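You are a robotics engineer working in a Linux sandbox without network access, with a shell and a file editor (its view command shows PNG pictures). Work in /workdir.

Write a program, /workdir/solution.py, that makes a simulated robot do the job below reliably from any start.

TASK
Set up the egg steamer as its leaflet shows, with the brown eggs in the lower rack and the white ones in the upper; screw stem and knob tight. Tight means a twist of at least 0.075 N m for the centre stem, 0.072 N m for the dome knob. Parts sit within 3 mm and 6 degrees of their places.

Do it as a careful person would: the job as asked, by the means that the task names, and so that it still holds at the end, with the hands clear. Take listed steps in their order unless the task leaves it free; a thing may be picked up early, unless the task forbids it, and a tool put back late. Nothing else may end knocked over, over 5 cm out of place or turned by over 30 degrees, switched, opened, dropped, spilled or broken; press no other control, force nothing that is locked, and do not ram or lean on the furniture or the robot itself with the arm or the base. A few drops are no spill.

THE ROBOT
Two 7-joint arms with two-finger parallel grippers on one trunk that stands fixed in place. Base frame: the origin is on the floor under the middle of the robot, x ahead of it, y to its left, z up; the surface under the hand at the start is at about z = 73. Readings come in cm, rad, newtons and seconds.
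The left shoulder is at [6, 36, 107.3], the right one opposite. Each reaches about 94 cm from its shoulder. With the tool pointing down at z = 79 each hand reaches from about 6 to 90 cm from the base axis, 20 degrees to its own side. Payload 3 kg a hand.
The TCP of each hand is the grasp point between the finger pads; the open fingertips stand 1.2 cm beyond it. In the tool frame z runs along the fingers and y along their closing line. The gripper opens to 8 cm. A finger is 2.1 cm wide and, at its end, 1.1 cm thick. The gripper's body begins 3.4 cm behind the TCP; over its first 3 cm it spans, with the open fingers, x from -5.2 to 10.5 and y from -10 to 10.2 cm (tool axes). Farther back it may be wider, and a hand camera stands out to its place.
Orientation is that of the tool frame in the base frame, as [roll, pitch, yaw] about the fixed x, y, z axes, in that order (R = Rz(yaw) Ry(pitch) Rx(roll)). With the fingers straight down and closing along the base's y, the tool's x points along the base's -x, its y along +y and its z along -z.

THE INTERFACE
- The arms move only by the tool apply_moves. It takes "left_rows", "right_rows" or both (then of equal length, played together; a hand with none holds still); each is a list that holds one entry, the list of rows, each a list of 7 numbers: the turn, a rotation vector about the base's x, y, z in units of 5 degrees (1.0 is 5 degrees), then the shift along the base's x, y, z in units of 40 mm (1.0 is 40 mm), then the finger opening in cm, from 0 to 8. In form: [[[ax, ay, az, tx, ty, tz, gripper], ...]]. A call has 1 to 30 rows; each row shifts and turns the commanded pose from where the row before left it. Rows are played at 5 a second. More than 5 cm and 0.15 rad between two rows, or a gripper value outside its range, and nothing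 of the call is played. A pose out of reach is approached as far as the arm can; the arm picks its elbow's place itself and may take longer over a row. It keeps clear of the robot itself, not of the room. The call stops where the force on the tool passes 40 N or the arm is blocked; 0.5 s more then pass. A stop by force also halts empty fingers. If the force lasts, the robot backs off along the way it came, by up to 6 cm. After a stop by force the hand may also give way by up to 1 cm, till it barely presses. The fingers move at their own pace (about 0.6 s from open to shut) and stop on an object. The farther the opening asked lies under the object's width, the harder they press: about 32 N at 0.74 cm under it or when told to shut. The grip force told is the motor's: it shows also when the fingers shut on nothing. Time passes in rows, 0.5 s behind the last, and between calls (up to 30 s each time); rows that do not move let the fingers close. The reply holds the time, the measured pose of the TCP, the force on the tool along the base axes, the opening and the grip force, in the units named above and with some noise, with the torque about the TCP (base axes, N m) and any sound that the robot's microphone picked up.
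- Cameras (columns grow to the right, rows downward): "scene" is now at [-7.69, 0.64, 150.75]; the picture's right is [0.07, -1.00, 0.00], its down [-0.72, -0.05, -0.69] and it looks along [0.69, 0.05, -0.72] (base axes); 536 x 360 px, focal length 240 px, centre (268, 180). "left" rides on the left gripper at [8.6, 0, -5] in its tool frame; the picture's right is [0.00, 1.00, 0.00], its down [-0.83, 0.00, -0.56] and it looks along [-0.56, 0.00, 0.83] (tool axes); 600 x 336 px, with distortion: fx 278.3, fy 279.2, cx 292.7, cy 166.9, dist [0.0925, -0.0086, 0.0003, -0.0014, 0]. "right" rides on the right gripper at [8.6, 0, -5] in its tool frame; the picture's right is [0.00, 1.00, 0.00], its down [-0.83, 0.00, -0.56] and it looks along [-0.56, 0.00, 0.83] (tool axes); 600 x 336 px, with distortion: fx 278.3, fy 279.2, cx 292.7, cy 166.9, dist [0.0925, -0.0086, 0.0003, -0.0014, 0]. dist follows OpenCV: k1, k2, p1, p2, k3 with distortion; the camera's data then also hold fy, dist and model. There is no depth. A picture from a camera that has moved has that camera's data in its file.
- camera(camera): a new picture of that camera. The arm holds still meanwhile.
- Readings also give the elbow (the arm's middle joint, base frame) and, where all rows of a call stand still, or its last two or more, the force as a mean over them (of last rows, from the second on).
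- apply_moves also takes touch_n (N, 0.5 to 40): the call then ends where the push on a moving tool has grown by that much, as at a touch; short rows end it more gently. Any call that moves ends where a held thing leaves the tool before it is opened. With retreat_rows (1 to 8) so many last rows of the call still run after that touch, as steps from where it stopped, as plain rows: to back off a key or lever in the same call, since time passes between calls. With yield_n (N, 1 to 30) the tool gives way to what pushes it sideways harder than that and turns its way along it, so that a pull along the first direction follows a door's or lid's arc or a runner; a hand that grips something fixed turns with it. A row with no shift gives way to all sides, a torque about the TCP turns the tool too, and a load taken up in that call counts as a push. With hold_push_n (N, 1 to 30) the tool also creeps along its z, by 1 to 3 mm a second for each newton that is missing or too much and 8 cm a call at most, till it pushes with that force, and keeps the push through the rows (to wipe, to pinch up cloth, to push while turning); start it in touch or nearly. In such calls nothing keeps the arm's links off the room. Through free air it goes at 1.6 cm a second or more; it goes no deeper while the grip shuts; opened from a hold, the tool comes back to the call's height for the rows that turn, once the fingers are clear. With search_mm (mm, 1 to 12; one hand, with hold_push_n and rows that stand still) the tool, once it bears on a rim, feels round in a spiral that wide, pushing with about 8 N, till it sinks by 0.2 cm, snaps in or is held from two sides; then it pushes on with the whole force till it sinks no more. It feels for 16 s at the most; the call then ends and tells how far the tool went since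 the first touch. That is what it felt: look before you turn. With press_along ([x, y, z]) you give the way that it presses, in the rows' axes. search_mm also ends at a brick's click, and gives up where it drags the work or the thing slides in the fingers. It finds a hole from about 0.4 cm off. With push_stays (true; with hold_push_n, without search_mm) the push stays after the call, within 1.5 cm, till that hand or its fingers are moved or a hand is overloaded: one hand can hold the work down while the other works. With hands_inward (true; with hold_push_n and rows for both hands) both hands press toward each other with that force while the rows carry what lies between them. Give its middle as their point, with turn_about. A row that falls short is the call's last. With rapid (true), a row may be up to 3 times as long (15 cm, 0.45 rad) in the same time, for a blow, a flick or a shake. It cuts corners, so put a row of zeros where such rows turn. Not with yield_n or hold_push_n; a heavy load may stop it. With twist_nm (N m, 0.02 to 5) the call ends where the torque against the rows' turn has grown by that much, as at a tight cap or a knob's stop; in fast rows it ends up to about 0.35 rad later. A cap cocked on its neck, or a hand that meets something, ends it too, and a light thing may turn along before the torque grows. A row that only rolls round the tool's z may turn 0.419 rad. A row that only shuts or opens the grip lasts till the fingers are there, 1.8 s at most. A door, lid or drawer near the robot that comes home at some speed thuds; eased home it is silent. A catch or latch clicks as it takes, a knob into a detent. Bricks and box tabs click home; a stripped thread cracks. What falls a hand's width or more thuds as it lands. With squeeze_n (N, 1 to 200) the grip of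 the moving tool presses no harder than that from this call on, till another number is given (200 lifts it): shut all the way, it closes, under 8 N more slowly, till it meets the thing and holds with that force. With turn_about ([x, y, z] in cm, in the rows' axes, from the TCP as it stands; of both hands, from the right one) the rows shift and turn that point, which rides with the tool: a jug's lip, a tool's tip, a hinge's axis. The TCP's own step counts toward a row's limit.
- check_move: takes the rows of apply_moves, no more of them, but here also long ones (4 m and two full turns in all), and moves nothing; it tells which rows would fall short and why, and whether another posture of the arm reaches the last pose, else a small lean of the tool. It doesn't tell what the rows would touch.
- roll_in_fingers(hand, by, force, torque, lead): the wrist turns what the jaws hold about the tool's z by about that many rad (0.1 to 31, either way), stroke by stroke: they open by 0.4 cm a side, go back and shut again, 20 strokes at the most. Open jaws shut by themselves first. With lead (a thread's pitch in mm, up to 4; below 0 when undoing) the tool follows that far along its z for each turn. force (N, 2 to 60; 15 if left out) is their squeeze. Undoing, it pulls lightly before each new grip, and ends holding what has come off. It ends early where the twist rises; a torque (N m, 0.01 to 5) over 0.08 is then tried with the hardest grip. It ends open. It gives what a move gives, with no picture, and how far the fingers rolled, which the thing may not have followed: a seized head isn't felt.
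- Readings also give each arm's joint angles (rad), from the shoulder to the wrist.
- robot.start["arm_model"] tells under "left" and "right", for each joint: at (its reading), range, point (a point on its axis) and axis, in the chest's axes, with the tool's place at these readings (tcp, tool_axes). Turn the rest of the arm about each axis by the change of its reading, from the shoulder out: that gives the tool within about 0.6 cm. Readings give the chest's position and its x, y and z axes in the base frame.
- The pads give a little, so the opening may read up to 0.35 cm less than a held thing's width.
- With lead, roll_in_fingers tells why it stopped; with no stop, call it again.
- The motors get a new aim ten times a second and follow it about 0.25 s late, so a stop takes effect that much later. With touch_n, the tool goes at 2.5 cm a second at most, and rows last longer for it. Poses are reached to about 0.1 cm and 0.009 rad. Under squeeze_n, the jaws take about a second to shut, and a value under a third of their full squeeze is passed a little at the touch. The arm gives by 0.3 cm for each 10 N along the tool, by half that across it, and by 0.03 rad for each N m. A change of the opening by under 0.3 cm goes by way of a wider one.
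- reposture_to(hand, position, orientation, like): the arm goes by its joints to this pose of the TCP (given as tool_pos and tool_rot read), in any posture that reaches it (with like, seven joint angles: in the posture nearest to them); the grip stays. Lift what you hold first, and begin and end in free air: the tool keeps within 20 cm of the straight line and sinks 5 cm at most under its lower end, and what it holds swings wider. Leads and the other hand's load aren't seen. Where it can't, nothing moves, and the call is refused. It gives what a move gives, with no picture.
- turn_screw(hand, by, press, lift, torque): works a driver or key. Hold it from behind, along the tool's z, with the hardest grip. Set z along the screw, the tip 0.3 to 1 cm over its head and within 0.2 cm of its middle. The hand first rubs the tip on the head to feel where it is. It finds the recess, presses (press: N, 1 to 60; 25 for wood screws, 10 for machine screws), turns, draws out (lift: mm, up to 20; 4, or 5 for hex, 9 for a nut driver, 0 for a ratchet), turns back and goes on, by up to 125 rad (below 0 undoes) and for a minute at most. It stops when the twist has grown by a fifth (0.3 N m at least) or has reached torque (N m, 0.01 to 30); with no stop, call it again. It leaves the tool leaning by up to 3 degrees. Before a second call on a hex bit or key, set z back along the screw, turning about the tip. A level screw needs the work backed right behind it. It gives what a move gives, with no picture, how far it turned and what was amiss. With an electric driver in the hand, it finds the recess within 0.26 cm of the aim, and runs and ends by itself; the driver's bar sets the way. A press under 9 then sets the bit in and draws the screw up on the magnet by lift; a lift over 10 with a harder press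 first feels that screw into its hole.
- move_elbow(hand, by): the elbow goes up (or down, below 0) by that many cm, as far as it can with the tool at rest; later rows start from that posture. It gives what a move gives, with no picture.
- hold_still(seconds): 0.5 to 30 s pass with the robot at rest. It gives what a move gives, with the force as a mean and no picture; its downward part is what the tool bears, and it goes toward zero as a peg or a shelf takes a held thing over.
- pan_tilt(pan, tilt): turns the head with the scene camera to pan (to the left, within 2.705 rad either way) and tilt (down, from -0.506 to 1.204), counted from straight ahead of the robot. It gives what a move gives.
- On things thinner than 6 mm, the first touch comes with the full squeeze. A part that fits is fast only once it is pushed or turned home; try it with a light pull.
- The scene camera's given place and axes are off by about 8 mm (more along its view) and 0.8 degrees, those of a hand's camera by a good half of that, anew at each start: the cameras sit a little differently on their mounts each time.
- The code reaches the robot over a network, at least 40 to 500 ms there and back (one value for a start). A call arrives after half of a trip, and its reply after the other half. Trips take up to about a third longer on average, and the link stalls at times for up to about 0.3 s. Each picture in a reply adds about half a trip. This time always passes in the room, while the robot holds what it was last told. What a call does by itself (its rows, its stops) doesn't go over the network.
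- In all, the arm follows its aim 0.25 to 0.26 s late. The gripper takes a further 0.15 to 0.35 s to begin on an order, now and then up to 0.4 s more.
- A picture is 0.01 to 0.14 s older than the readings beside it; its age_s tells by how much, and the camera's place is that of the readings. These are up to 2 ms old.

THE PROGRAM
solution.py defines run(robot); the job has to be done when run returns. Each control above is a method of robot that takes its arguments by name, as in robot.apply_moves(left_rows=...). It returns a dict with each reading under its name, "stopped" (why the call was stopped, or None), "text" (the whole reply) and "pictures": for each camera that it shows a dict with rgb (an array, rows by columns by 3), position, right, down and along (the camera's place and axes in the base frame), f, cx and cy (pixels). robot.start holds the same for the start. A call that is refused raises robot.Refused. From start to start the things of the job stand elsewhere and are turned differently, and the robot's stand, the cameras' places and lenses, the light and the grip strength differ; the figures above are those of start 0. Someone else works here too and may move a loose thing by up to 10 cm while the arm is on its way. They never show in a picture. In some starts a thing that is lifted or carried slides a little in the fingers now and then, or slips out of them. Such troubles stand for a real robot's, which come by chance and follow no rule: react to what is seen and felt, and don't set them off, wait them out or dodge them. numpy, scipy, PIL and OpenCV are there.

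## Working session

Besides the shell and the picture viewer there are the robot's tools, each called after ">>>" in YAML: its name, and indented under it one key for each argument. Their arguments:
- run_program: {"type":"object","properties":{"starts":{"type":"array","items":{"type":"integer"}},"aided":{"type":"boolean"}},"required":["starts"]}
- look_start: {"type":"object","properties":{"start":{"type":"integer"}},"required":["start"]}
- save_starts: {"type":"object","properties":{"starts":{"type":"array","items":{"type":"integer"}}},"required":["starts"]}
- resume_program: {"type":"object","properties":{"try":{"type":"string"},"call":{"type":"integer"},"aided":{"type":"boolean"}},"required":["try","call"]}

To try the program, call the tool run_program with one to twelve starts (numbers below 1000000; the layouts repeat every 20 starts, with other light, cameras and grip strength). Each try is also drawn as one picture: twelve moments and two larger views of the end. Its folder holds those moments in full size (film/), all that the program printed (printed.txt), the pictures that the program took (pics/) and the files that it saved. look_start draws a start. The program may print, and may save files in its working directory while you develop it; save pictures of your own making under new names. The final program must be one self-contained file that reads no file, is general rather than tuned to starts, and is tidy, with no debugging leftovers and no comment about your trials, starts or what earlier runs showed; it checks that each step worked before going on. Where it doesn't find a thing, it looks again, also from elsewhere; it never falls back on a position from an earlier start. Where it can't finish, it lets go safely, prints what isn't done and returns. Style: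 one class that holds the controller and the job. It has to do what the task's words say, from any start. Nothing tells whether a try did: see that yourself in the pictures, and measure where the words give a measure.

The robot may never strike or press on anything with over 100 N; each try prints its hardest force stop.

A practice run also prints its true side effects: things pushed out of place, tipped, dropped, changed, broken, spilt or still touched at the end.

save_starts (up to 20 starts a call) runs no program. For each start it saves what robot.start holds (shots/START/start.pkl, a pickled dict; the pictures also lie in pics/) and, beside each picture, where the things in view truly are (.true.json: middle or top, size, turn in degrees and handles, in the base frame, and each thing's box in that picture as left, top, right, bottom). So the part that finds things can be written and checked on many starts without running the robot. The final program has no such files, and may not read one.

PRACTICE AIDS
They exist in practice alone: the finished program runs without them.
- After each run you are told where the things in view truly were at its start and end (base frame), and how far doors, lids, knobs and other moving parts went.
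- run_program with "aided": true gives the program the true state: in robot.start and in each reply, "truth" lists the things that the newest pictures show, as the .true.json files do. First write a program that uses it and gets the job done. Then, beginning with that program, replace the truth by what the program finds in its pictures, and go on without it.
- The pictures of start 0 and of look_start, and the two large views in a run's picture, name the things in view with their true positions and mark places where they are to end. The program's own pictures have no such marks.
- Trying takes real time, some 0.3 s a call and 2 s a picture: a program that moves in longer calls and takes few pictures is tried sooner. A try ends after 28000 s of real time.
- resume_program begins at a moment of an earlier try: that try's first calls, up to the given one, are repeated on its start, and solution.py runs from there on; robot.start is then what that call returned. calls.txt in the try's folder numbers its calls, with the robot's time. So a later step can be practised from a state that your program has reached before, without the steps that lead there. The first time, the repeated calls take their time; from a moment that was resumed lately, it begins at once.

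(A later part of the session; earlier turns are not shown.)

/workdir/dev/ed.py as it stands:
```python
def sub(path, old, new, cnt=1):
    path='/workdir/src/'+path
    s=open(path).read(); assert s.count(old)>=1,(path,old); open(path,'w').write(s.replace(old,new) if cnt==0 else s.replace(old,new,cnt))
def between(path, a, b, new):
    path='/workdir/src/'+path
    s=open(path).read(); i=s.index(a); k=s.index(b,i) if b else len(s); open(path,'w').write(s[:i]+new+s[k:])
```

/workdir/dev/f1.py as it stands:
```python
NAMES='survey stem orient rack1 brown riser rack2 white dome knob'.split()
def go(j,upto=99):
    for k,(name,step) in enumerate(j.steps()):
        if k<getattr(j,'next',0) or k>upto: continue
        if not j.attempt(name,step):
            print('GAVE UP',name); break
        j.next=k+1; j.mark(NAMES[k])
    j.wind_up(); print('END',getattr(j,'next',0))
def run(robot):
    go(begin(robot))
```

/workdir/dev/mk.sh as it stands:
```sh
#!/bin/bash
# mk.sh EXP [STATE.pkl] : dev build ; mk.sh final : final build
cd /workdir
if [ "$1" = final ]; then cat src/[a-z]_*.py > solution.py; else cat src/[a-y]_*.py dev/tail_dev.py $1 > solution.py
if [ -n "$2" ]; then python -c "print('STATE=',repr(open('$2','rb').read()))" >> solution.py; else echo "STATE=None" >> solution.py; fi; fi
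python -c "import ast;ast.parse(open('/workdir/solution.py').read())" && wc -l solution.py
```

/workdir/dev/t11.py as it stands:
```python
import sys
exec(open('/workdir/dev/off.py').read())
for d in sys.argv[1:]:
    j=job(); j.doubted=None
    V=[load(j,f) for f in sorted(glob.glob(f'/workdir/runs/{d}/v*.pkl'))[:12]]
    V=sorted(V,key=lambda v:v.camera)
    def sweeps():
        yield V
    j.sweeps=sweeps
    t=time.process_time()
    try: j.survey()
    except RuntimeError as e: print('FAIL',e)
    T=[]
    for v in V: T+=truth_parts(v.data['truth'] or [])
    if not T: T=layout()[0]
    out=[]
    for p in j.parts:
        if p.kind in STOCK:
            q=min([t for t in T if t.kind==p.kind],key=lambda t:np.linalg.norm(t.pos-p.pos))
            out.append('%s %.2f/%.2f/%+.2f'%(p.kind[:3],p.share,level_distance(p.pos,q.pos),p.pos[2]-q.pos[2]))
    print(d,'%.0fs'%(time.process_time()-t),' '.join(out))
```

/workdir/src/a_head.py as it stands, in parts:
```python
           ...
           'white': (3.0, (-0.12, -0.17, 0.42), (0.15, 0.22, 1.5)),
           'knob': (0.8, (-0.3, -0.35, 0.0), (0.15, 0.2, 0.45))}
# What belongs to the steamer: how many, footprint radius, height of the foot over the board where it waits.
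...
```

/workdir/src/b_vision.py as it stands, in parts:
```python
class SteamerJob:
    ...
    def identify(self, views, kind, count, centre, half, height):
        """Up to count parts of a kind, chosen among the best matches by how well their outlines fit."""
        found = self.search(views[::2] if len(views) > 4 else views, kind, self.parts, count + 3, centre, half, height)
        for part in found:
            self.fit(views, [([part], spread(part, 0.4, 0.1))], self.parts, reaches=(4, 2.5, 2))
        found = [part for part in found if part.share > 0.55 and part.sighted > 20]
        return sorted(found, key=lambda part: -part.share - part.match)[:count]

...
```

View /workdir/dev/v.png

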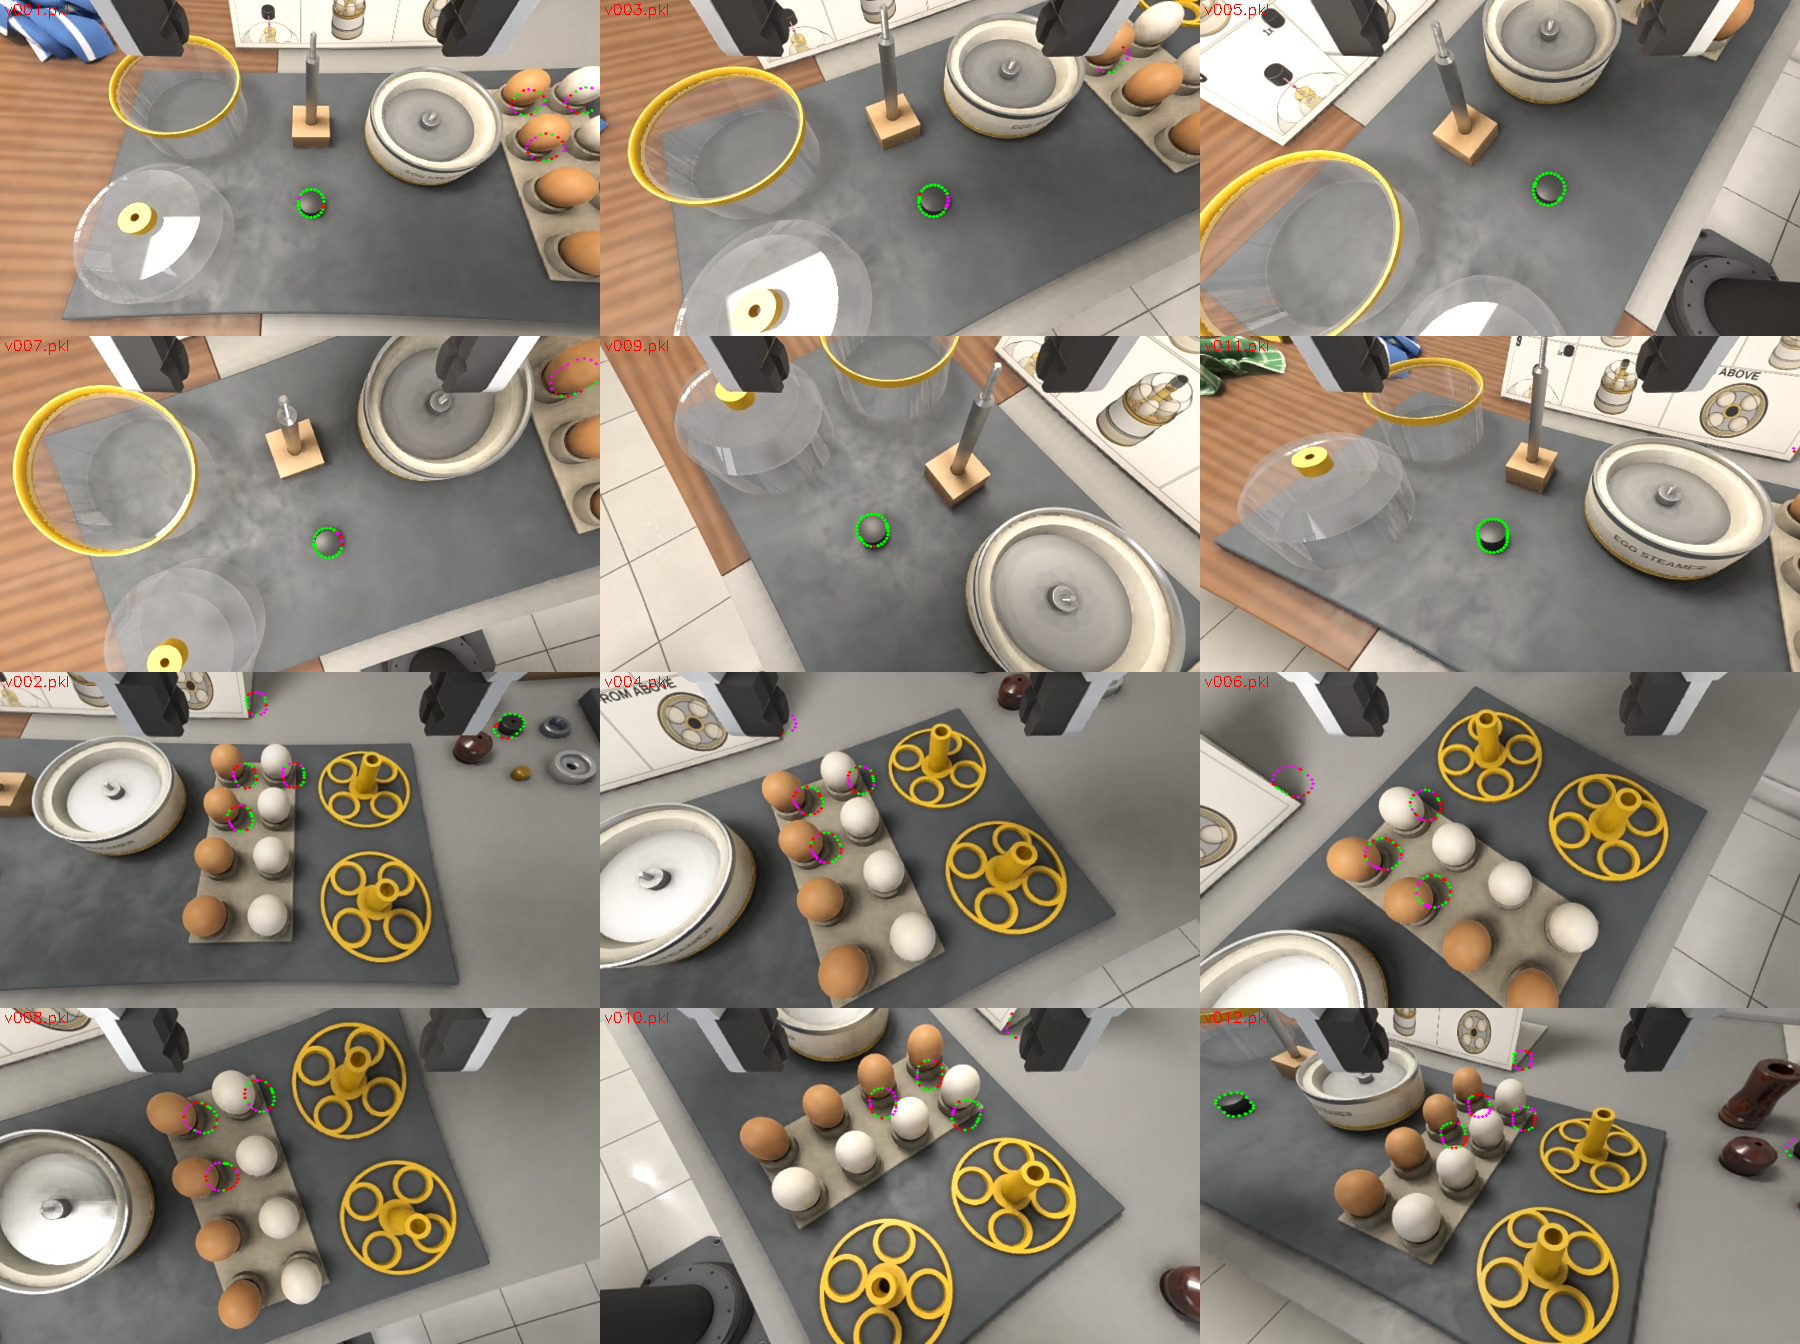

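```bash
cd /workdir && python - <<'EOF'
exec(open('dev/ed.py').read())
sub('a_head.py',"'knob': (0.8, (-0.3, -0.35, 0.0), (0.15, 0.2, 0.45))}","'knob': (0.8, (-0.3, -0.35, 0.0), (0.15, 0.2, 0.9))}")
sub('b_vision.py',"found = [part for part in found if part.share > 0.55 and part.sighted > 20]","found = [part for part in found if part.share > 0.58 and part.sighted > 50]")
EOF
python dev/t11.py 027_start2 019_start15 019_start4 019_start7 019_start9; dev/mk.sh dev/f1.py
```

```text
027_start2 46s rac 0.87/0.10/+0.03 rac 0.87/0.11/+0.03 bas 0.84/0.04/+0.03 ris 0.82/0.04/+0.03 dom 0.90/0.05/+0.03 bro 0.99/0.05/+0.03 bro 0.97/0.07/+0.03 bro 0.94/0.07/+0.03 bro 0.97/0.07/+0.03 whi 0.97/0.08/+0.03 whi 0.94/0.07/+0.03 whi 0.98/0.05/+0.03 whi 0.95/0.05/+0.03 ste 0.86/0.03/+0.03 kno 0.90/0.02/+0.03
019_start15 50s rac 0.86/0.08/+0.07 rac 0.86/0.11/+0.07 bas 0.82/0.06/+0.07 ris 0.83/0.08/+0.07 dom 0.97/0.08/+0.07 bro 0.95/0.04/+0.07 bro 0.95/0.03/+0.07 bro 0.91/0.04/+0.07 bro 0.91/0.04/+0.07 whi 0.97/0.02/+0.07 whi 0.92/0.01/+0.07 whi 0.96/0.07/+0.07 whi 0.95/0.09/+0.07 ste 0.87/0.05/+0.07 kno 0.89/0.07/+0.07
019_start4 48s rac 0.86/0.12/+0.09 rac 0.88/0.14/+0.09 bas 0.83/0.06/+0.09 ris 0.82/0.05/+0.09 dom 0.93/0.05/+0.09 bro 0.96/0.08/+0.09 bro 0.96/0.06/+0.09 bro 0.98/0.08/+0.09 bro 0.96/0.09/+0.09 whi 0.97/0.09/+0.09 whi 0.95/0.08/+0.09 whi 0.98/0.08/+0.09 whi 0.96/0.07/+0.09 ste 0.86/0.03/+0.09 kno 0.85/0.03/+0.09
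019_start7 49s rac 0.86/0.06/+0.05 rac 0.87/0.08/+0.05 bas 0.78/0.04/+0.05 ris 0.77/0.08/+0.05 dom 0.97/0.09/+0.05 bro 0.93/0.03/+0.05 bro 0.94/0.04/+0.05 bro 0.93/0.03/+0.05 bro 0.92/0.03/+0.05 whi 0.97/0.04/+0.05 whi 0.94/0.03/+0.05 whi 0.97/0.03/+0.05 whi 0.93/0.03/+0.05 ste 0.81/0.04/+0.05 kno 0.71/0.05/+0.05
019_start9 48s rac 0.86/0.10/+0.12 rac 0.86/0.06/+0.12 bas 0.79/0.03/+0.12 ris 0.81/0.04/+0.12 dom 0.98/0.08/+0.12 bro 0.98/0.08/+0.12 bro 0.95/0.07/+0.12 bro 0.94/0.06/+0.12 bro 0.97/0.05/+0.12 whi 0.97/0.08/+0.12 whi 0.93/0.08/+0.12 whi 0.97/0.09/+0.12 whi 0.94/0.09/+0.12 ste 0.87/0.04/+0.12 kno 0.81/0.06/+0.12
1432 solution.py
```

>>> run_program:
  starts: [5,23]
  aided: true

```text
start 5: the program ran to its end; ended at 969 s after 483 calls; force stops 0; side effects: none; picture: runs/031_start5/film.png
truly, at the start (base frame, cm): steamer base middle [69.0, 4.5, 77.0], turned -90.0 degrees; egg rack middle [72.4, -28.3, 77.4], turned -90.0 degrees; brown egg middle [53.5, -8.9, 77.4], turned -90.0 degrees; brown egg middle [60.5, -8.9, 77.4], turned -90.0 degrees; brown egg middle [67.5, -8.9, 77.4], turned -90.0 degrees; brown egg middle [74.5, -8.9, 77.4], turned -90.0 degrees; egg rack middle [55.6, -28.3, 77.4], turned -90.0 degrees; white egg middle [53.5, -15.7, 77.4], turned -90.0 degrees; white egg middle [60.5, -15.7, 77.4], turned -90.0 degrees; white egg middle [67.5, -15.7, 77.4], turned -90.0 degrees; white egg middle [74.5, -15.7, 77.4], turned -90.0 degrees; riser ring middle [72.6, 36.0, 77.7], turned -90.0 degrees; steamer dome middle [55.4, 36.0, 78.3], turned -90.0 degrees; centre stem middle [70.0, 19.5, 82.5], turned -90.0 degrees; dome knob middle [59.0, 19.5, 75.2], turned -90.0 degrees; pulp egg holder middle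 [64.0, -12.3, 75.1], turned -90.0 degrees
truly, at the end (base frame, cm): steamer base middle [68.9, 4.4, 77.0], turned -93.0 degrees; egg rack middle [69.0, 4.4, 88.8], turned -93.0 degrees; brown egg middle [72.2, 7.2, 80.9], turned -162.0 degrees; brown egg middle [66.2, 7.6, 80.9], turned -90.0 degrees; brown egg middle [71.8, 1.2, 80.9], turned -54.0 degrees; brown egg middle [65.8, 1.5, 80.9], turned -120.0 degrees; egg rack middle [69.0, 4.4, 82.4], turned -93.0 degrees; white egg middle [72.1, 7.2, 87.3], turned -161.0 degrees; white egg middle [66.1, 7.5, 87.3], turned -94.0 degrees; white egg middle [71.9, 1.2, 87.3], turned -15.0 degrees; white egg middle [65.9, 1.5, 87.3], turned -95.0 degrees; riser ring middle [69.0, 4.4, 82.7], turned -63.0 degrees; steamer dome middle [69.0, 4.3, 89.7], turned -90.0 degrees; dome knob middle [69.0, 4.4, 94.9], turned -117.0 degrees; mill top nut middle [75.0, -51.3, 73.8], turned -90.0 degrees; pepper mill head middle [79.5, -45.2, 74.7], turned -90.0 degrees
[383 v72 t785] there knob d [0.08, -0.01, -0.04] tilt 0.0 yaw 0 sh 0.62/72 err[-0.0, 0.0, 0.0] T(tilt 0 yaw 0 foot 74.2)
[388 v72 t793] took 0.0 knob  p [59.02, 19.52, 75.68] yaw -30 F [0.1, -0.3, 0.2] Mz 0.0 w 3.11 20.6
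[394 v74 t801] load knob d [0.1, -0.02, -0.05] tilt 0.0 yaw 1 sh 0.82/45 err[0.1, 0.0, -0.0] T(tilt 0 yaw 1 foot 96.3) | base [69.04, 4.38, 74.3] 0.70
[396 v74 t807] lower 19.7 True h 20.44 p [68.95, 4.42, 96.26] yaw -30 F [0.1, -0.2, -0.6] Mz 0.01 w 3.11 20.8
[397 v74 t810] press 0.0 0 h 20.17 p [68.94, 4.36, 95.99] yaw -30 F [-0.5, 0.0, 2.8] Mz 0.05 w 3.11 21.2
[399 v74 t814] press 0.0 0 h 20.20 p [68.96, 4.38, 96.02] yaw 88 F [0.6, -0.5, 4.0] Mz -0.02 w 3.11 21.2
[401 v74 t821] first 0.0 0 h 20.08 p [68.93, 4.37, 95.9] yaw -214 F [0.0, 0.2, 3.3] Mz 0.02 w 3.18 6.9
[403 v74 t824] pull 20.085 0 h 20.08 p [68.94, 4.37, 95.9] yaw -214 F [-0.9, -0.8, -0.1] Mz -0.01 w 3.12 20.6
[410 v74 t838] stroke 245.129 False  p [69.12, 4.24, 95.95] yaw -219 F [0.2, -2.8, -0.1] Mz -0.02 w 3.02 5.4
[417 v74 t850] stroke 241.118 False  p [68.9, 4.39, 95.77] yaw -220 F [-2.4, 0.7, 0.3] Mz 0.0 w 3.15 6.2
[423 v74 t861] stroke 240.087 False  p [68.9, 4.39, 95.7] yaw -220 F [-2.6, 2.9, 0.7] Mz 0.0 w 3.14 5.6
[427 v74 t871] stroke 240.488 False  p [68.94, 4.35, 95.68] yaw -220 F [-0.9, 0.9, -0.4] Mz -0.01 w 3.04 3.3
[434 v74 t885] stroke 240.316 False  p [68.89, 4.41, 95.59] yaw -220 F [-2.4, -1.5, 0.6] Mz 0.0 w 3.16 4.8
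[439 v74 t895] stroke 239.972 False  p [68.88, 4.42, 95.53] yaw -220 F [-1.4, -3.0, -0.5] Mz 0.0 w 3.16 5.8
[446 v74 t907] stroke 240.373 False  p [68.91, 4.41, 95.47] yaw -220 F [-4.0, -1.0, 0.1] Mz 0.0 w 3.06 3.9
[452 v74 t918] stroke 241.003 False  p [68.95, 4.37, 95.53] yaw -221 F [-3.9, 1.5, 0.1] Mz 0.03 w 3.16 6.6
[459 v74 t929] stroke 239.972 True  p [69.0, 4.27, 95.5] yaw -49 F [-1.8, 0.1, -0.2] Mz -0.03 w 3.08 4.4
[466 v74 t943] home 0.0 True  p [69.01, 4.42, 95.56] yaw 42 F [-1.2, -0.3, 0.1] Mz -0.12 w 3.16 16.3
[473 v74 t951] twist -0.01 0  p [69.01, 4.41, 95.56] yaw 42 F [0.4, -0.4, 0.1] Mz 0.02 w 3.14 15.8
[474 v74 t952] slow 0.0 True  p [69.01, 4.41, 95.56] yaw 42 F [0.4, 0.2, -0.1] Mz -0.15 w 3.14 15.7
[481 v76 t960] inspect knob True [-0.08, -0.04, -0.11] tilt 0.0 yaw 0 sh 0.97/100 err[-0.0, -0.0, -0.0] T(tilt 0 yaw -27 foot 93.9) | base [69.07, 4.4, 74.3] err[0.2, -0.0, 0.2] T(tilt 0 yaw -3 foot 74.2)
=== knob done at call 481 t 959.5 cpu 137 q [0.5, 0.5, -0.0, 1.5, -0.0, 1.2, -0.1] [0.6, -0.0, -0.3, 2.1, 0.4, 0.8, -1.1]
END 10

start 23: the program ran to its end; ended at 1109 s after 502 calls; force stops 0; side effects: none; picture: runs/031_start23/film.png
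truly, at the start (base frame, cm): steamer base middle [69.0, 4.5, 77.0], turned -90.0 degrees; egg rack middle [72.4, -28.3, 77.4], turned -90.0 degrees; brown egg middle [53.5, -8.9, 77.4], turned -90.0 degrees; brown egg middle [60.5, -8.9, 77.4], turned -90.0 degrees; brown egg middle [67.5, -8.9, 77.4], turned -90.0 degrees; brown egg middle [74.5, -8.9, 77.4], turned -90.0 degrees; egg rack middle [55.6, -28.3, 77.4], turned -90.0 degrees; white egg middle [53.5, -15.7, 77.4], turned -90.0 degrees; white egg middle [60.5, -15.7, 77.4], turned -90.0 degrees; white egg middle [67.5, -15.7, 77.4], turned -90.0 degrees; white egg middle [74.5, -15.7, 77.4], turned -90.0 degrees; riser ring middle [72.6, 36.0, 77.7], turned -90.0 degrees; steamer dome middle [55.4, 36.0, 78.3], turned -90.0 degrees; centre stem middle [70.0, 19.5, 82.5], turned -90.0 degrees; dome knob middle [59.0, 19.5, 75.2], turned -90.0 degrees; pulp egg holder middle [64.0, -12.3, 75.1], turned -90.0 degrees
truly, at the end (base frame, cm): steamer base middle [68.8, 4.4, 77.0], turned -92.0 degrees; egg rack middle [68.8, 4.5, 88.8], turned -93.0 degrees; brown egg middle [72.0, 7.3, 80.9], turned -156.0 degrees; brown egg middle [66.0, 7.5, 80.9], turned -78.0 degrees; brown egg middle [71.7, 1.3, 80.9], turned -53.0 degrees; brown egg middle [65.7, 1.6, 80.9], turned -126.0 degrees; egg rack middle [68.8, 4.4, 82.4], turned -93.0 degrees; white egg middle [72.0, 7.3, 87.3], turned -160.0 degrees; white egg middle [66.0, 7.6, 87.3], turned -91.0 degrees; white egg middle [71.7, 1.4, 87.3], turned -20.0 degrees; white egg middle [65.7, 1.7, 87.3], turned -94.0 degrees; riser ring middle [68.9, 4.4, 82.7], turned -64.0 degrees; steamer dome middle [68.8, 4.3, 89.7], turned -90.0 degrees; dome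 knob middle [68.8, 4.4, 94.9], turned -125.0 degrees; mill top nut middle [75.0, -51.3, 73.8], turned -90.0 degrees; pepper mill head middle [79.5, -45.2, 74.7], turned -90.0 degrees
ere knob d [0.08, 0.04, 0.0] tilt 0.0 yaw 0 sh 0.46/69 err[-0.0, 0.1, -0.0] T(tilt 0 yaw 0 foot 74.2)
[399 v78 t900] took 0.0 knob  p [59.01, 19.64, 75.64] yaw -30 F [-0.1, -0.5, 0.4] Mz 0.02 w 3.14 18.2
[405 v80 t909] load knob d [0.07, 0.04, -0.05] tilt 0.2 yaw 0 sh 0.84/58 err[0.1, 0.0, -0.0] T(tilt 0 yaw 0 foot 96.2) | base [68.84, 4.49, 74.24] 0.67
[409 v80 t919] lower 19.7 True h 20.47 p [68.77, 4.52, 96.23] yaw -30 F [0.5, -0.9, 0.6] Mz 0.01 w 3.14 19.2
[410 v80 t922] press 0.0 0 h 20.20 p [68.85, 4.42, 95.96] yaw -30 F [-1.5, 0.4, 4.5] Mz 0.05 w 3.13 19.1
[412 v80 t927] press 0.0 0 h 20.22 p [68.87, 4.44, 95.98] yaw 79 F [0.0, -0.8, 4.2] Mz -0.01 w 3.13 18.8
[414 v80 t933] first 0.0 0 h 20.11 p [68.84, 4.43, 95.87] yaw -218 F [-0.1, 0.9, 2.1] Mz 0.02 w 3.16 6.8
[416 v80 t937] pull 20.114 0 h 20.11 p [68.84, 4.43, 95.87] yaw -218 F [-0.2, -0.7, -0.4] Mz -0.01 w 3.12 16.2
[423 v80 t952] stroke 245.472 False  p [68.85, 4.47, 95.88] yaw -223 F [-3.2, -0.8, 1.6] Mz -0.01 w 3.14 7.2
[430 v80 t966] stroke 240.602 False  p [68.84, 4.46, 95.86] yaw -223 F [0.8, -0.9, -0.6] Mz 0.0 w 3.05 7.6
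[437 v80 t980] stroke 240.889 False  p [68.85, 4.44, 95.77] yaw -223 F [-0.6, -0.8, 0.9] Mz -0.01 w 3.16 7.4
[444 v80 t994] stroke 240.602 False  p [68.84, 4.48, 95.68] yaw -224 F [0.6, -3.3, 0.0] Mz -0.04 w 3.17 7.4
[450 v80 t1008] stroke 239.915 False  p [68.82, 4.44, 95.56] yaw -223 F [2.8, -0.4, -1.7] Mz 0.0 w 3.0 7.5
[457 v80 t1023] stroke 241.003 False  p [68.81, 4.44, 95.5] yaw -224 F [-0.3, -0.1, -0.5] Mz -0.02 w 3.15 5.5
[464 v80 t1038] stroke 240.717 False  p [68.83, 4.45, 95.47] yaw -223 F [-0.5, 0.1, -2.3] Mz -0.01 w 3.16 7.8
[468 v80 t1049] stroke 239.972 False  p [68.83, 4.44, 95.47] yaw -223 F [-0.1, -0.3, 0.5] Mz 0.02 w 3.05 7.2
[475 v80 t1062] stroke 240.717 True  p [68.9, 4.4, 95.44] yaw -38 F [0.6, -1.8, -0.6] Mz 0.04 w 3.11 5.3
[482 v80 t1075] home 0.0 True  p [68.93, 4.43, 95.49] yaw 1 F [0.3, 0.6, 0.9] Mz -0.09 w 3.14 16.3
[492 v80 t1089] twist -0.015 0  p [68.87, 4.53, 95.58] yaw 62 F [1.2, -0.7, -1.1] Mz -0.03 w 3.08 15.7
[493 v80 t1092] slow 0.0 True  p [68.85, 4.47, 95.56] yaw 55 F [1.2, -0.3, 0.3] Mz -0.11 w 3.01 16.3
[500 v82 t1100] inspect knob True [-0.01, 0.04, -0.11] tilt 0.0 yaw -0 sh 0.97/94 err[0.0, 0.1, -0.1] T(tilt 0 yaw -35 foot 93.9) | base [68.82, 4.5, 74.24] err[0.0, 0.1, 0.1] T(tilt 0 yaw -2 foot 74.2)
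=== knob done at call 500 t 1099.8 cpu 130 q [0.4, 0.5, 0.1, 1.5, -0.1, 1.2, -0.0] [0.5, -0.0, -0.1, 2.1, 0.4, 0.8, -1.1]
END 10
```

```bash
cd /workdir; cp -r src src_031; grep -v stroke runs/031_start5/printed.txt | cut -c1-175 | head -190
```

```text
=== survey done at call 18 t 15.2 cpu 35 q [0.4, 0.0, 0.1, 2.3, -0.1, 0.7, 0.9] [0.0, -0.1, 0.2, 2.5, 0.1, 0.7, -0.3]
[20 v13 t48] there stem d [0.03, -0.03, 0.08] tilt 0.0 yaw 0 sh 0.89/111 err[-0.0, 0.0, 0.1] T(tilt 0 yaw 0 foot 74.5)
[23 v13 t54] took 0.0 stem  p [69.93, 19.52, 87.62] yaw -30 F [-0.1, 0.0, 0.7] Mz 0.05 w 1.3 21.2
[28 v15 t61] load stem d [0.11, 0.02, -0.25] tilt 1.0 yaw -0 sh 0.82/170 err[0.0, 0.0, -0.2] T(tilt 0 yaw 0 foot 86.2) | base [69.02, 4.53, 74.23] 0.77
[31 v17 t64] load stem d [-0.13, 0.05, 0.0] tilt 0.5 yaw -0 sh 0.81/165 err[-0.1, 0.0, -0.3] T(tilt 1 yaw 0 foot 81.4) | base [69.04, 4.51, 74.23] 0.79
[34 v17 t70] lower 5.1 False h 4.98 p [68.99, 4.44, 92.56] yaw -30 F [-0.5, 0.8, -0.5] Mz 0.01 w 1.3 20.6
[35 v17 t71] lower 4.4 True h 4.76 p [68.97, 4.53, 92.34] yaw -30 F [-1.8, 1.6, 0.3] Mz -0.02 w 1.3 21.1
[36 v17 t74] press 0.0 0 h 4.76 p [68.94, 4.54, 92.34] yaw -30 F [1.9, 0.5, 2.7] Mz 0.0 w 1.3 20.4
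[38 v17 t78] press 0.0 0 h 4.59 p [69.1, 4.51, 92.17] yaw 77 F [0.9, -0.8, 3.0] Mz 0.01 w 1.29 20.8
[40 v17 t84] first 0.0 0 h 4.51 p [69.27, 4.57, 92.09] yaw -219 F [3.8, 1.3, 3.5] Mz -0.01 w 1.31 13.0
[42 v17 t88] pull 4.51 0 h 4.57 p [69.13, 4.58, 92.15] yaw -219 F [3.6, 0.0, 0.3] Mz 0.0 w 1.3 20.9
[81 v17 t162] home 0.0 False  p [68.97, 4.44, 91.93] yaw -24 F [1.6, -3.8, 0.1] Mz 0.12 w 1.33 21.3
[90 v17 t173] twist 0.028 0  p [69.04, 4.44, 91.92] yaw 36 F [2.2, -1.5, 0.6] Mz 0.04 w 1.3 21.3
[91 v17 t174] slow 0.0 True  p [69.05, 4.43, 91.92] yaw 36 F [0.4, -1.3, 0.5] Mz 0.01 w 1.31 20.8
[98 v19 t181] inspect stem True [-0.04, 0.04, 0.03] tilt 0.1 yaw -0 sh 0.83/216 err[0.0, 0.1, 0.0] T(tilt 0 yaw -3 foot 78.8) | base [68.96, 4.32, 74.24] err[0.1, 0.0, 0.1] T(
=== stem done at call 98 t 180.9 cpu 38 q [0.4, 0.6, 0.1, 1.5, -0.1, 1.1, -0.0] [0.1, 0.1, 0.3, 2.2, 0.5, 0.6, -1.2]
[101 v20 t187] yaw -3.0 0  p [55.93, 6.72, 95.07] yaw -10 F [-0.5, -0.2, 0.1] Mz -0.02 w 7.99 0.0
=== orient done at call 101 t 186.6 cpu 38 q [0.5, 0.2, 0.0, 2.3, -0.2, 0.5, 0.5] [-0.2, -0.0, -0.0, 2.3, 0.0, 0.9, -0.2]
[104 v21 t193] there rack d [0.04, 0.05, -0.03] tilt 0.0 yaw 0 sh 0.68/586 err[0.1, 0.1, 0.0] T(tilt 0 yaw 0 foot 74.2)
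[108 v21 t200] took 0.0 rack  p [55.31, -28.54, 80.21] yaw 46 F [0.0, -1.5, 1.1] Mz 0.01 w 2.27 21.4
[113 v23 t210] load rack d [0.01, -0.0, -0.0] tilt 0.3 yaw -3 sh 0.61/1189 err[0.1, 0.0, 0.0] T(tilt 0 yaw -3 foot 96.8) | base [68.91, 4.34, 74.24] 0.88
[117 v23 t219] lower 19.7 False h 19.73 p [68.52, 3.83, 99.97] yaw 43 F [-1.1, 0.6, -0.7] Mz 0.0 w 2.29 21.0
[118 v23 t221] lower 18.3 False h 18.24 p [68.48, 3.93, 98.48] yaw 43 F [-0.2, -0.4, -0.5] Mz 0.01 w 2.29 20.9
[119 v23 t224] lower 16.7 False h 16.81 p [68.55, 3.99, 97.04] yaw 43 F [1.6, -0.1, 0.6] Mz -0.02 w 2.29 21.0
[120 v23 t231] lower 5.6 False h 5.46 p [68.57, 3.99, 85.7] yaw 43 F [0.2, 1.1, -0.1] Mz 0.02 w 2.29 20.6
[121 v23 t233] lower 4.6 True h 4.97 p [68.62, 3.98, 85.21] yaw 43 F [1.6, 1.6, 0.3] Mz -0.02 w 2.29 20.5
[122 v23 t236] press 0.0 0 h 4.95 p [68.62, 3.99, 85.19] yaw 43 F [-0.9, 0.2, 4.2] Mz 0.1 w 2.29 21.4
[127 v25 t241] inspect rack True [-0.05, -0.04, -0.04] tilt 0.6 yaw -3 sh 0.76/883 err[-0.0, -0.1, -0.0] T(tilt 0 yaw -3 foot 79.2) | base [68.93, 4.29, 74.23] err[0.0, -0.0, 
=== rack1 done at call 127 t 240.6 cpu 43 q [0.3, -0.1, -0.2, 2.2, 0.5, 0.8, -1.2] [0.7, 0.6, -0.1, 1.8, 2.5, 0.2, -2.5]
[130 v26 t256] there brown d [-0.03, -0.01, 0.05] tilt 0.0 yaw 0 sh 0.93/100 err[0.0, 0.1, 0.0] T(tilt 0 yaw 0 foot 74.6)
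[135 v26 t265] took 0.0 brown  p [53.4, -8.76, 78.15] yaw -45 F [-0.7, 0.6, -0.1] Mz 0.02 w 4.05 8.4
[139 v27 t275] load brown d [0.02, -0.14, 0.0] tilt 0.1 yaw -70 sh 0.91/70 err[-0.0, -0.1, 0.1] T(tilt 0 yaw -70 foot 79.9) | base [68.94, 4.19, 74.23] 0.68
[142 v27 t281] lower 3.502 True h 3.97 p [72.18, 7.29, 81.73] yaw -115 F [0.1, 0.1, 0.4] Mz -0.01 w 4.05 7.8
[143 v27 t284] press 0.0 0 h 3.96 p [72.19, 7.27, 81.72] yaw -115 F [-1.3, 1.1, 4.3] Mz -0.04 w 4.05 8.6
[148 v28 t299] there brown d [-0.01, -0.04, 0.07] tilt 0.0 yaw -0 sh 1.00/98 err[0.0, 0.1, 0.0] T(tilt 0 yaw 0 foot 74.6)
[151 v28 t305] took 0.0 brown  p [60.4, -8.67, 78.13] yaw -50 F [0.5, -0.3, -0.7] Mz -0.02 w 4.12 9.5
[155 v29 t318] load brown d [0.13, -0.12, -0.03] tilt 0.2 yaw 2 sh 0.95/66 err[0.2, -0.1, -0.0] T(tilt 1 yaw 2 foot 79.9) | base [69.06, 4.23, 74.22] 0.74
[159 v29 t324] lower 3.465 True h 3.91 p [65.95, 7.7, 81.68] yaw -48 F [0.4, 0.0, -0.4] Mz -0.01 w 4.1 10.6
[160 v29 t327] press 0.0 0 h 3.90 p [65.96, 7.69, 81.67] yaw -48 F [-0.9, -0.4, 1.7] Mz 0.01 w 4.1 9.7
[166 v30 t344] there brown d [-0.0, -0.18, 0.04] tilt 0.0 yaw -0 sh 0.88/101 err[0.0, 0.1, 0.0] T(tilt 0 yaw 0 foot 74.6)
[170 v30 t352] took 0.0 brown  p [67.45, -9.04, 78.11] yaw 80 F [0.5, 0.0, 0.9] Mz 0.04 w 4.11 10.4
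[174 v31 t359] load brown d [0.07, -0.05, 0.01] tilt 0.2 yaw 35 sh 0.84/80 err[0.0, 0.0, 0.0] T(tilt 0 yaw 35 foot 79.8) | base [68.95, 4.41, 74.2] 0.73
[178 v31 t366] lower 3.453 True h 3.99 p [71.77, 0.99, 81.67] yaw 115 F [0.4, -0.7, -0.8] Mz 0.04 w 4.11 10.2
[179 v31 t369] press 0.0 0 h 3.98 p [71.76, 0.99, 81.66] yaw 115 F [1.0, -0.2, 4.6] Mz 0.03 w 4.11 10.2
[184 v32 t379] there brown d [-0.07, -0.12, -0.02] tilt 0.0 yaw 0 sh 0.98/98 err[0.0, 0.1, 0.0] T(tilt 0 yaw 0 foot 74.6)
[187 v32 t385] took 0.0 brown  p [74.51, -9.04, 78.15] yaw 70 F [-0.5, 0.3, -0.1] Mz -0.01 w 4.1 10.8
[191 v33 t393] load brown d [-0.07, 0.01, -0.01] tilt 0.1 yaw -28 sh 0.91/79 err[-0.0, -0.0, 0.0] T(tilt 0 yaw -28 foot 79.7) | base [68.99, 4.44, 74.18] 0.70
[193 v33 t398] lower 3.417 True h 3.96 p [65.73, 1.42, 81.68] yaw 42 F [0.4, 0.6, 0.0] Mz -0.02 w 4.1 10.8
[194 v33 t400] press 0.0 0 h 3.95 p [65.72, 1.43, 81.67] yaw 42 F [0.7, 0.1, 2.9] Mz 0.03 w 4.1 9.8
[203 v36 t413] inspect brown True [0.05, 0.01, 0.14] tilt 1.2 yaw 2 sh 0.96/201 err[-0.0, 0.1, 0.1] T(tilt 1 yaw 2 foot 78.1) | base [69.03, 4.41, 74.22] err[0.1, 0.1, 0.1] T(
[203 v36 t413] inspect brown True [0.02, 0.06, 0.15] tilt 1.0 yaw -28 sh 0.97/214 err[0.0, 0.1, 0.1] T(tilt 0 yaw -28 foot 78.1) | base [69.02, 4.41, 74.23] err[0.1, 0.1, 0.1]
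[203 v36 t413] inspect brown True [0.02, -0.06, 0.03] tilt 3.5 yaw -70 sh 0.99/120 err[-0.0, 0.0, 0.1] T(tilt 0 yaw -70 foot 78.1) | base [69.02, 4.41, 74.23] err[0.1, 0.1, 0.
[203 v36 t413] inspect brown True [-0.05, 0.03, 0.1] tilt 1.1 yaw 35 sh 0.95/151 err[0.0, 0.1, 0.1] T(tilt 0 yaw 35 foot 78.1) | base [69.02, 4.41, 74.23] err[0.1, 0.1, 0.1] T
=== brown done at call 203 t 412.8 cpu 79 q [0.5, -0.0, -0.7, 2.3, -0.0, 0.9, -0.2] [1.1, 0.8, -0.6, 1.3, 0.3, 1.2, 1.4]
[206 v37 t431] there riser d [0.17, 0.01, -0.02] tilt 0.0 yaw -0 sh 0.68/193 err[-0.0, 0.0, 0.1] T(tilt 0 yaw 0 foot 74.2)
[211 v37 t440] took 0.0 riser  p [76.1, 42.22, 79.86] yaw -30 F [1.4, -0.4, 1.2] Mz 0.1 w 0.84 21.6
[216 v39 t450] load riser d [-0.01, 1.54, -1.2] tilt 10.2 yaw 30 sh 0.70/223 err[-0.0, 0.3, -0.1] T(tilt 10 yaw 26 foot 96.0) | base [69.05, 4.46, 74.23] 0.77
[216 v39 t450] tilt 13.0 0 h 23.47 p [69.01, 11.52, 104.53] yaw -0 F [-0.5, 0.4, -1.0] Mz 0.0 w 0.72 20.8
[219 v41 t455] load riser d [0.2, -0.14, 0.15] tilt 14.2 yaw 29 sh 0.71/169 err[0.2, 0.2, -0.0] T(tilt 13 yaw 25 foot 86.8) | base [69.03, 4.36, 74.25] 0.69
[225 v43 t464] load riser d [-0.01, 0.06, 0.0] tilt 12.6 yaw 29 sh 0.86/142 err[0.1, 0.2, -0.0] T(tilt 11 yaw 25 foot 80.5) | base [69.01, 4.42, 74.25] 0.69
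[229 v43 t472] lower 6.285 False h 6.47 p [67.84, 11.24, 86.26] yaw -2 F [2.1, 1.1, -1.0] Mz 0.13 w 0.72 20.7
[234 v45 t477] inspect riser True [-0.15, 0.04, -0.02] tilt 0.0 yaw 29 sh 0.73/361 err[0.1, 0.0, 0.1] T(tilt 0 yaw 27 foot 79.2) | base [69.01, 4.4, 74.27] err[0.1, 0.1, 0.1] 
=== riser done at call 234 t 476.6 cpu 85 q [0.6, 0.4, -0.2, 2.3, 0.3, -0.2, 0.2] [1.3, -0.0, -0.9, 2.1, 0.5, 0.8, -1.1]
[238 v46 t490] there rack d [0.1, 0.03, -0.03] tilt 0.0 yaw 0 sh 0.68/592 err[0.0, 0.1, 0.0] T(tilt 0 yaw 0 foot 74.2)
[243 v46 t498] took 0.0 rack  p [72.09, -28.54, 80.15] yaw 47 F [0.7, 0.6, -0.1] Mz 0.02 w 2.29 20.9
[248 v48 t508] load rack d [0.02, 0.0, -0.05] tilt 0.2 yaw -3 sh 0.64/1178 err[0.1, 0.0, 0.0] T(tilt 0 yaw -3 foot 97.0) | base [68.99, 4.27, 74.27] 0.79
[253 v50 t514] load rack d [0.0, -0.01, 0.01] tilt 0.2 yaw -3 sh 0.65/1182 err[0.1, 0.0, -0.1] T(tilt 0 yaw -3 foot 95.6) | base [68.98, 4.3, 74.27] 0.80
[257 v50 t523] lower 19.7 False h 19.69 p [68.56, 3.96, 99.92] yaw 43 F [0.5, 0.4, -0.2] Mz 0.0 w 2.29 21.5
[258 v50 t524] lower 18.3 False h 18.31 p [68.57, 3.92, 98.54] yaw 43 F [0.1, -0.3, -0.4] Mz 0.0 w 2.29 21.6
[259 v50 t528] lower 16.7 False h 16.71 p [68.63, 3.99, 96.94] yaw 43 F [0.5, 0.0, -0.4] Mz -0.03 w 2.29 21.1
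[260 v50 t531] lower 12.0 False h 12.02 p [68.66, 4.01, 92.25] yaw 43 F [0.4, 0.3, -1.0] Mz 0.0 w 2.29 21.5
[261 v50 t534] lower 11.0 True h 11.32 p [68.61, 3.97, 91.55] yaw 43 F [0.2, 0.7, 1.0] Mz 0.01 w 2.29 21.4
[262 v50 t537] press 0.0 0 h 11.32 p [68.61, 3.97, 91.55] yaw 44 F [0.4, -0.6, 1.7] Mz -0.01 w 2.29 21.2
[267 v52 t541] inspect rack True [-0.05, -0.08, -0.07] tilt 0.6 yaw -3 sh 0.72/914 err[0.0, -0.1, -0.0] T(tilt 0 yaw -3 foot 85.6) | base [68.97, 4.3, 74.27] err[0.1, 0.0, 0.1
=== rack2 done at call 267 t 540.8 cpu 91 q [0.5, -0.1, -0.3, 2.2, 0.5, 0.8, -1.2] [0.9, 0.5, -0.3, 1.9, 2.2, 0.2, -2.2]
[270 v53 t554] there white d [-0.01, -0.02, 0.04] tilt 0.0 yaw -0 sh 0.98/99 err[0.0, 0.1, 0.0] T(tilt 0 yaw 0 foot 74.6)
[275 v53 t562] took 0.0 white  p [53.34, -15.44, 78.11] yaw -45 F [0.7, -0.7, 0.7] Mz 0.04 w 4.07 10.9
[279 v54 t573] load white d [-0.0, -0.13, -0.03] tilt 0.2 yaw -71 sh 0.94/67 err[-0.0, -0.1, -0.0] T(tilt 0 yaw -70 foot 86.4) | base [68.96, 4.21, 74.25] 0.71
[283 v54 t580] lower 9.875 True h 10.26 p [72.16, 7.44, 88.04] yaw -115 F [-1.3, 0.7, 0.2] Mz 0.02 w 4.07 9.7
[284 v54 t583] press 0.0 0 h 10.23 p [72.18, 7.41, 88.01] yaw -115 F [-1.4, 0.9, 4.1] Mz -0.01 w 4.07 10.1
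[289 v55 t596] there white d [0.01, -0.04, 0.05] tilt 0.0 yaw 0 sh 1.00/101 err[0.0, 0.1, 0.0] T(tilt 0 yaw 0 foot 74.6)
[294 v55 t604] took 0.0 white  p [60.36, -15.36, 78.09] yaw -45 F [0.3, 0.2, 0.2] Mz -0.05 w 4.04 8.3
[298 v56 t614] load white d [0.14, -0.14, -0.0] tilt 0.2 yaw -3 sh 0.92/62 err[0.2, -0.1, -0.0] T(tilt 1 yaw -3 foot 86.2) | base [69.06, 4.29, 74.25] 0.62
[302 v57 t618] load white d [0.0, 0.0, -0.04] tilt 0.5 yaw -3 sh 0.92/61 err[0.2, -0.1, -0.1] T(tilt 1 yaw -3 foot 85.4) | base [69.07, 4.29, 74.25] 0.65
[306 v57 t625] lower 9.84 True h 10.27 p [65.82, 7.74, 88.03] yaw -48 F [1.2, -0.6, 0.3] Mz -0.02 w 4.04 9.1
[307 v57 t628] press 0.0 0 h 10.20 p [65.79, 7.67, 87.96] yaw -48 F [-0.7, -0.1, 3.8] Mz -0.02 w 4.04 8.1
[313 v58 t641] there white d [-0.05, -0.02, -0.0] tilt 0.0 yaw 0 sh 0.95/97 err[0.0, 0.1, 0.0] T(tilt 0 yaw 0 foot 74.6)
[318 v58 t650] took 0.0 white  p [67.41, -15.82, 78.11] yaw 40 F [-0.1, 0.2, -0.3] Mz 0.02 w 4.11 10.4
[322 v59 t658] load white d [0.06, -0.02, -0.03] tilt 0.2 yaw 75 sh 0.88/83 err[0.1, 0.0, 0.0] T(tilt 0 yaw 75 foot 86.3) | base [69.01, 4.44, 74.24] 0.65
[325 v59 t665] lower 9.816 True h 10.31 p [71.91, 0.99, 88.08] yaw 115 F [-0.4, 0.9, 1.5] Mz 0.04 w 4.12 10.3
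[326 v59 t667] press 0.0 0 h 10.28 p [71.88, 0.98, 88.05] yaw 115 F [0.1, 0.3, 3.0] Mz 0.0 w 4.12 10.5
[331 v60 t677] there white d [-0.05, -0.03, -0.03] tilt 0.0 yaw -0 sh 0.88/99 err[0.0, 0.1, 0.0] T(tilt 0 yaw 0 foot 74.6)
[335 v60 t685] took 0.0 white  p [74.36, -15.75, 78.12] yaw 45 F [0.4, 0.6, 0.1] Mz 0.0 w 4.05 10.5
[339 v61 t693] load white d [-0.02, 0.01, -0.03] tilt 0.2 yaw -3 sh 1.00/72 err[0.0, 0.0, 0.0] T(tilt 1 yaw -3 foot 86.2) | base [69.02, 4.41, 74.23] 0.69
[343 v61 t700] lower 9.781 True h 10.31 p [65.75, 1.28, 88.07] yaw 42 F [0.2, 0.5, 0.8] Mz 0.02 w 4.05 10.2
[344 v61 t702] press 0.0 0 h 10.24 p [65.73, 1.3, 88.0] yaw 42 F [0.4, -0.3, 2.6] Mz 0.0 w 4.05 10.5
[353 v64 t715] inspect white True [-0.07, -0.03, 0.07] tilt 2.3 yaw -70 sh 0.83/126 err[0.0, 0.0, 0.1] T(tilt 1 yaw -70 foot 84.5) | base [69.04, 4.43, 74.25] err[0.1, 0.1, 0.
[353 v64 t715] inspect white True [0.01, -0.08, 0.14] tilt 1.9 yaw -3 sh 0.93/200 err[0.0, -0.0, 0.1] T(tilt 1 yaw -3 foot 84.5) | base [69.04, 4.43, 74.26] err[0.1, 0.1, 0.1]
[353 v64 t715] inspect white True [0.07, 0.03, 0.2] tilt 2.7 yaw -3 sh 0.91/216 err[0.0, 0.0, 0.2] T(tilt 2 yaw -3 foot 84.5) | base [69.03, 4.43, 74.27] err[0.1, 0.1, 0.1] T(
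[353 v64 t715] inspect white True [0.0, 0.07, 0.14] tilt 2.6 yaw 76 sh 0.83/157 err[-0.0, 0.1, 0.1] T(tilt 0 yaw 76 foot 84.5) | base [69.03, 4.42, 74.27] err[0.1, 0.1, 0.1] T
=== white done at call 353 t 714.8 cpu 124 q [0.5, -0.0, -0.7, 2.3, -0.0, 0.9, -0.2] [1.2, 0.8, -0.8, 1.2, 0.5, 1.3, 1.3]
[357 v65 t736] there dome d [0.02, 0.06, 0.0] tilt 0.0 yaw -0 sh 1.00/57 err[-0.0, -0.0, 0.1] T(tilt 0 yaw 0 foot 74.2)
[362 v65 t744] took 0.0 dome  p [55.44, 36.05, 82.49] yaw -30 F [-0.3, 0.3, 0.1] Mz -0.03 w 2.76 20.7
[367 v67 t753] load dome d [-0.05, 0.07, 0.07] tilt 0.2 yaw 0 sh 0.83/48 err[-0.0, 0.0, 0.0] T(tilt 0 yaw 0 foot 97.5) | base [69.07, 4.37, 74.28] 0.64
[370 v69 t757] load dome d [0.06, -0.05, -0.11] tilt 0.2 yaw -0 sh 0.86/36 err[0.0, 0.0, -0.1] T(tilt 0 yaw 0 foot 90.9) | base [69.05, 4.36, 74.29] 0.69
[374 v69 t767] lower 12.8 False h 12.78 p [68.97, 4.28, 95.38] yaw -30 F [0.3, 0.0, -1.4] Mz 0.02 w 2.76 20.8
[375 v69 t771] lower 11.0 True h 11.26 p [69.02, 4.3, 93.86] yaw -30 F [0.8, 0.9, 0.9] Mz -0.03 w 2.76 21.2
[376 v69 t774] press 0.0 0 h 11.26 p [69.03, 4.3, 93.86] yaw -30 F [0.1, -0.2, 2.9] Mz 0.03 w 2.76 21.1
[381 v71 t778] inspect dome True [-0.1, -0.04, -0.08] tilt 0.1 yaw 0 sh 0.98/81 err[-0.0, 0.0, 0.1] T(tilt 0 yaw 0 foot 85.6) | base [69.05, 4.36, 74.3] err[0.1, 0.1, 0.2] T(t
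=== dome done at call 381 t 778.0 cpu 130 q [0.7, 0.6, -0.4, 1.5, 0.2, 1.1, -0.2] [0.6, -0.0, -0.3, 2.1, 0.4, 0.8, -1.1]
[383 v72 t785] there knob d [0.08, -0.01, -0.04] tilt 0.0 yaw 0 sh 0.62/72 err[-0.0, 0.0, 0.0] T(tilt 0 yaw 0 foot 74.2)
[388 v72 t793] took 0.0 knob  p [59.02, 19.52, 75.68] yaw -30 F [0.1, -0.3, 0.2] Mz 0.0 w 3.11 20.6
[394 v74 t801] load knob d [0.1, -0.02, -0.05] tilt 0.0 yaw 1 sh 0.82/45 err[0.1, 0.0, -0.0] T(tilt 0 yaw 1 foot 96.3) | base [69.04, 4.38, 74.3] 0.70
[396 v74 t807] lower 19.7 True h 20.44 p [68.95, 4.42, 96.26] yaw -30 F [0.1, -0.2, -0.6] Mz 0.01 w 3.11 20.8
[397 v74 t810] press 0.0 0 h 20.17 p [68.94, 4.36, 95.99] yaw -30 F [-0.5, 0.0, 2.8] Mz 0.05 w 3.11 21.2
[399 v74 t814] press 0.0 0 h 20.20 p [68.96, 4.38, 96.02] yaw 88 F [0.6, -0.5, 4.0] Mz -0.02 w 3.11 21.2
[401 v74 t821] first 0.0 0 h 20.08 p [68.93, 4.37, 95.9] yaw -214 F [0.0, 0.2, 3.3] Mz 0.02 w 3.18 6.9
[403 v74 t824] pull 20.085 0 h 20.08 p [68.94, 4.37, 95.9] yaw -214 F [-0.9, -0.8, -0.1] Mz -0.01 w 3.12 20.6
[466 v74 t943] home 0.0 True  p [69.01, 4.42, 95.56] yaw 42 F [-1.2, -0.3, 0.1] Mz -0.12 w 3.16 16.3
[473 v74 t951] twist -0.01 0  p [69.01, 4.41, 95.56] yaw 42 F [0.4, -0.4, 0.1] Mz 0.02 w 3.14 15.8
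[474 v74 t952] slow 0.0 True  p [69.01, 4.41, 95.56] yaw 42 F [0.4, 0.2, -0.1] Mz -0.15 w 3.14 15.7
[481 v76 t960] inspect knob True [-0.08, -0.04, -0.11] tilt 0.0 yaw 0 sh 0.97/100 err[-0.0, -0.0, -0.0] T(tilt 0 yaw -27 foot 93.9) | base [69.07, 4.4, 74.3] err[0.2, -0.0, 0.
=== knob done at call 481 t 959.5 cpu 137 q [0.5, 0.5, -0.0, 1.5, -0.0, 1.2, -0.1] [0.6, -0.0, -0.3, 2.1, 0.4, 0.8, -1.1]
END 10
```

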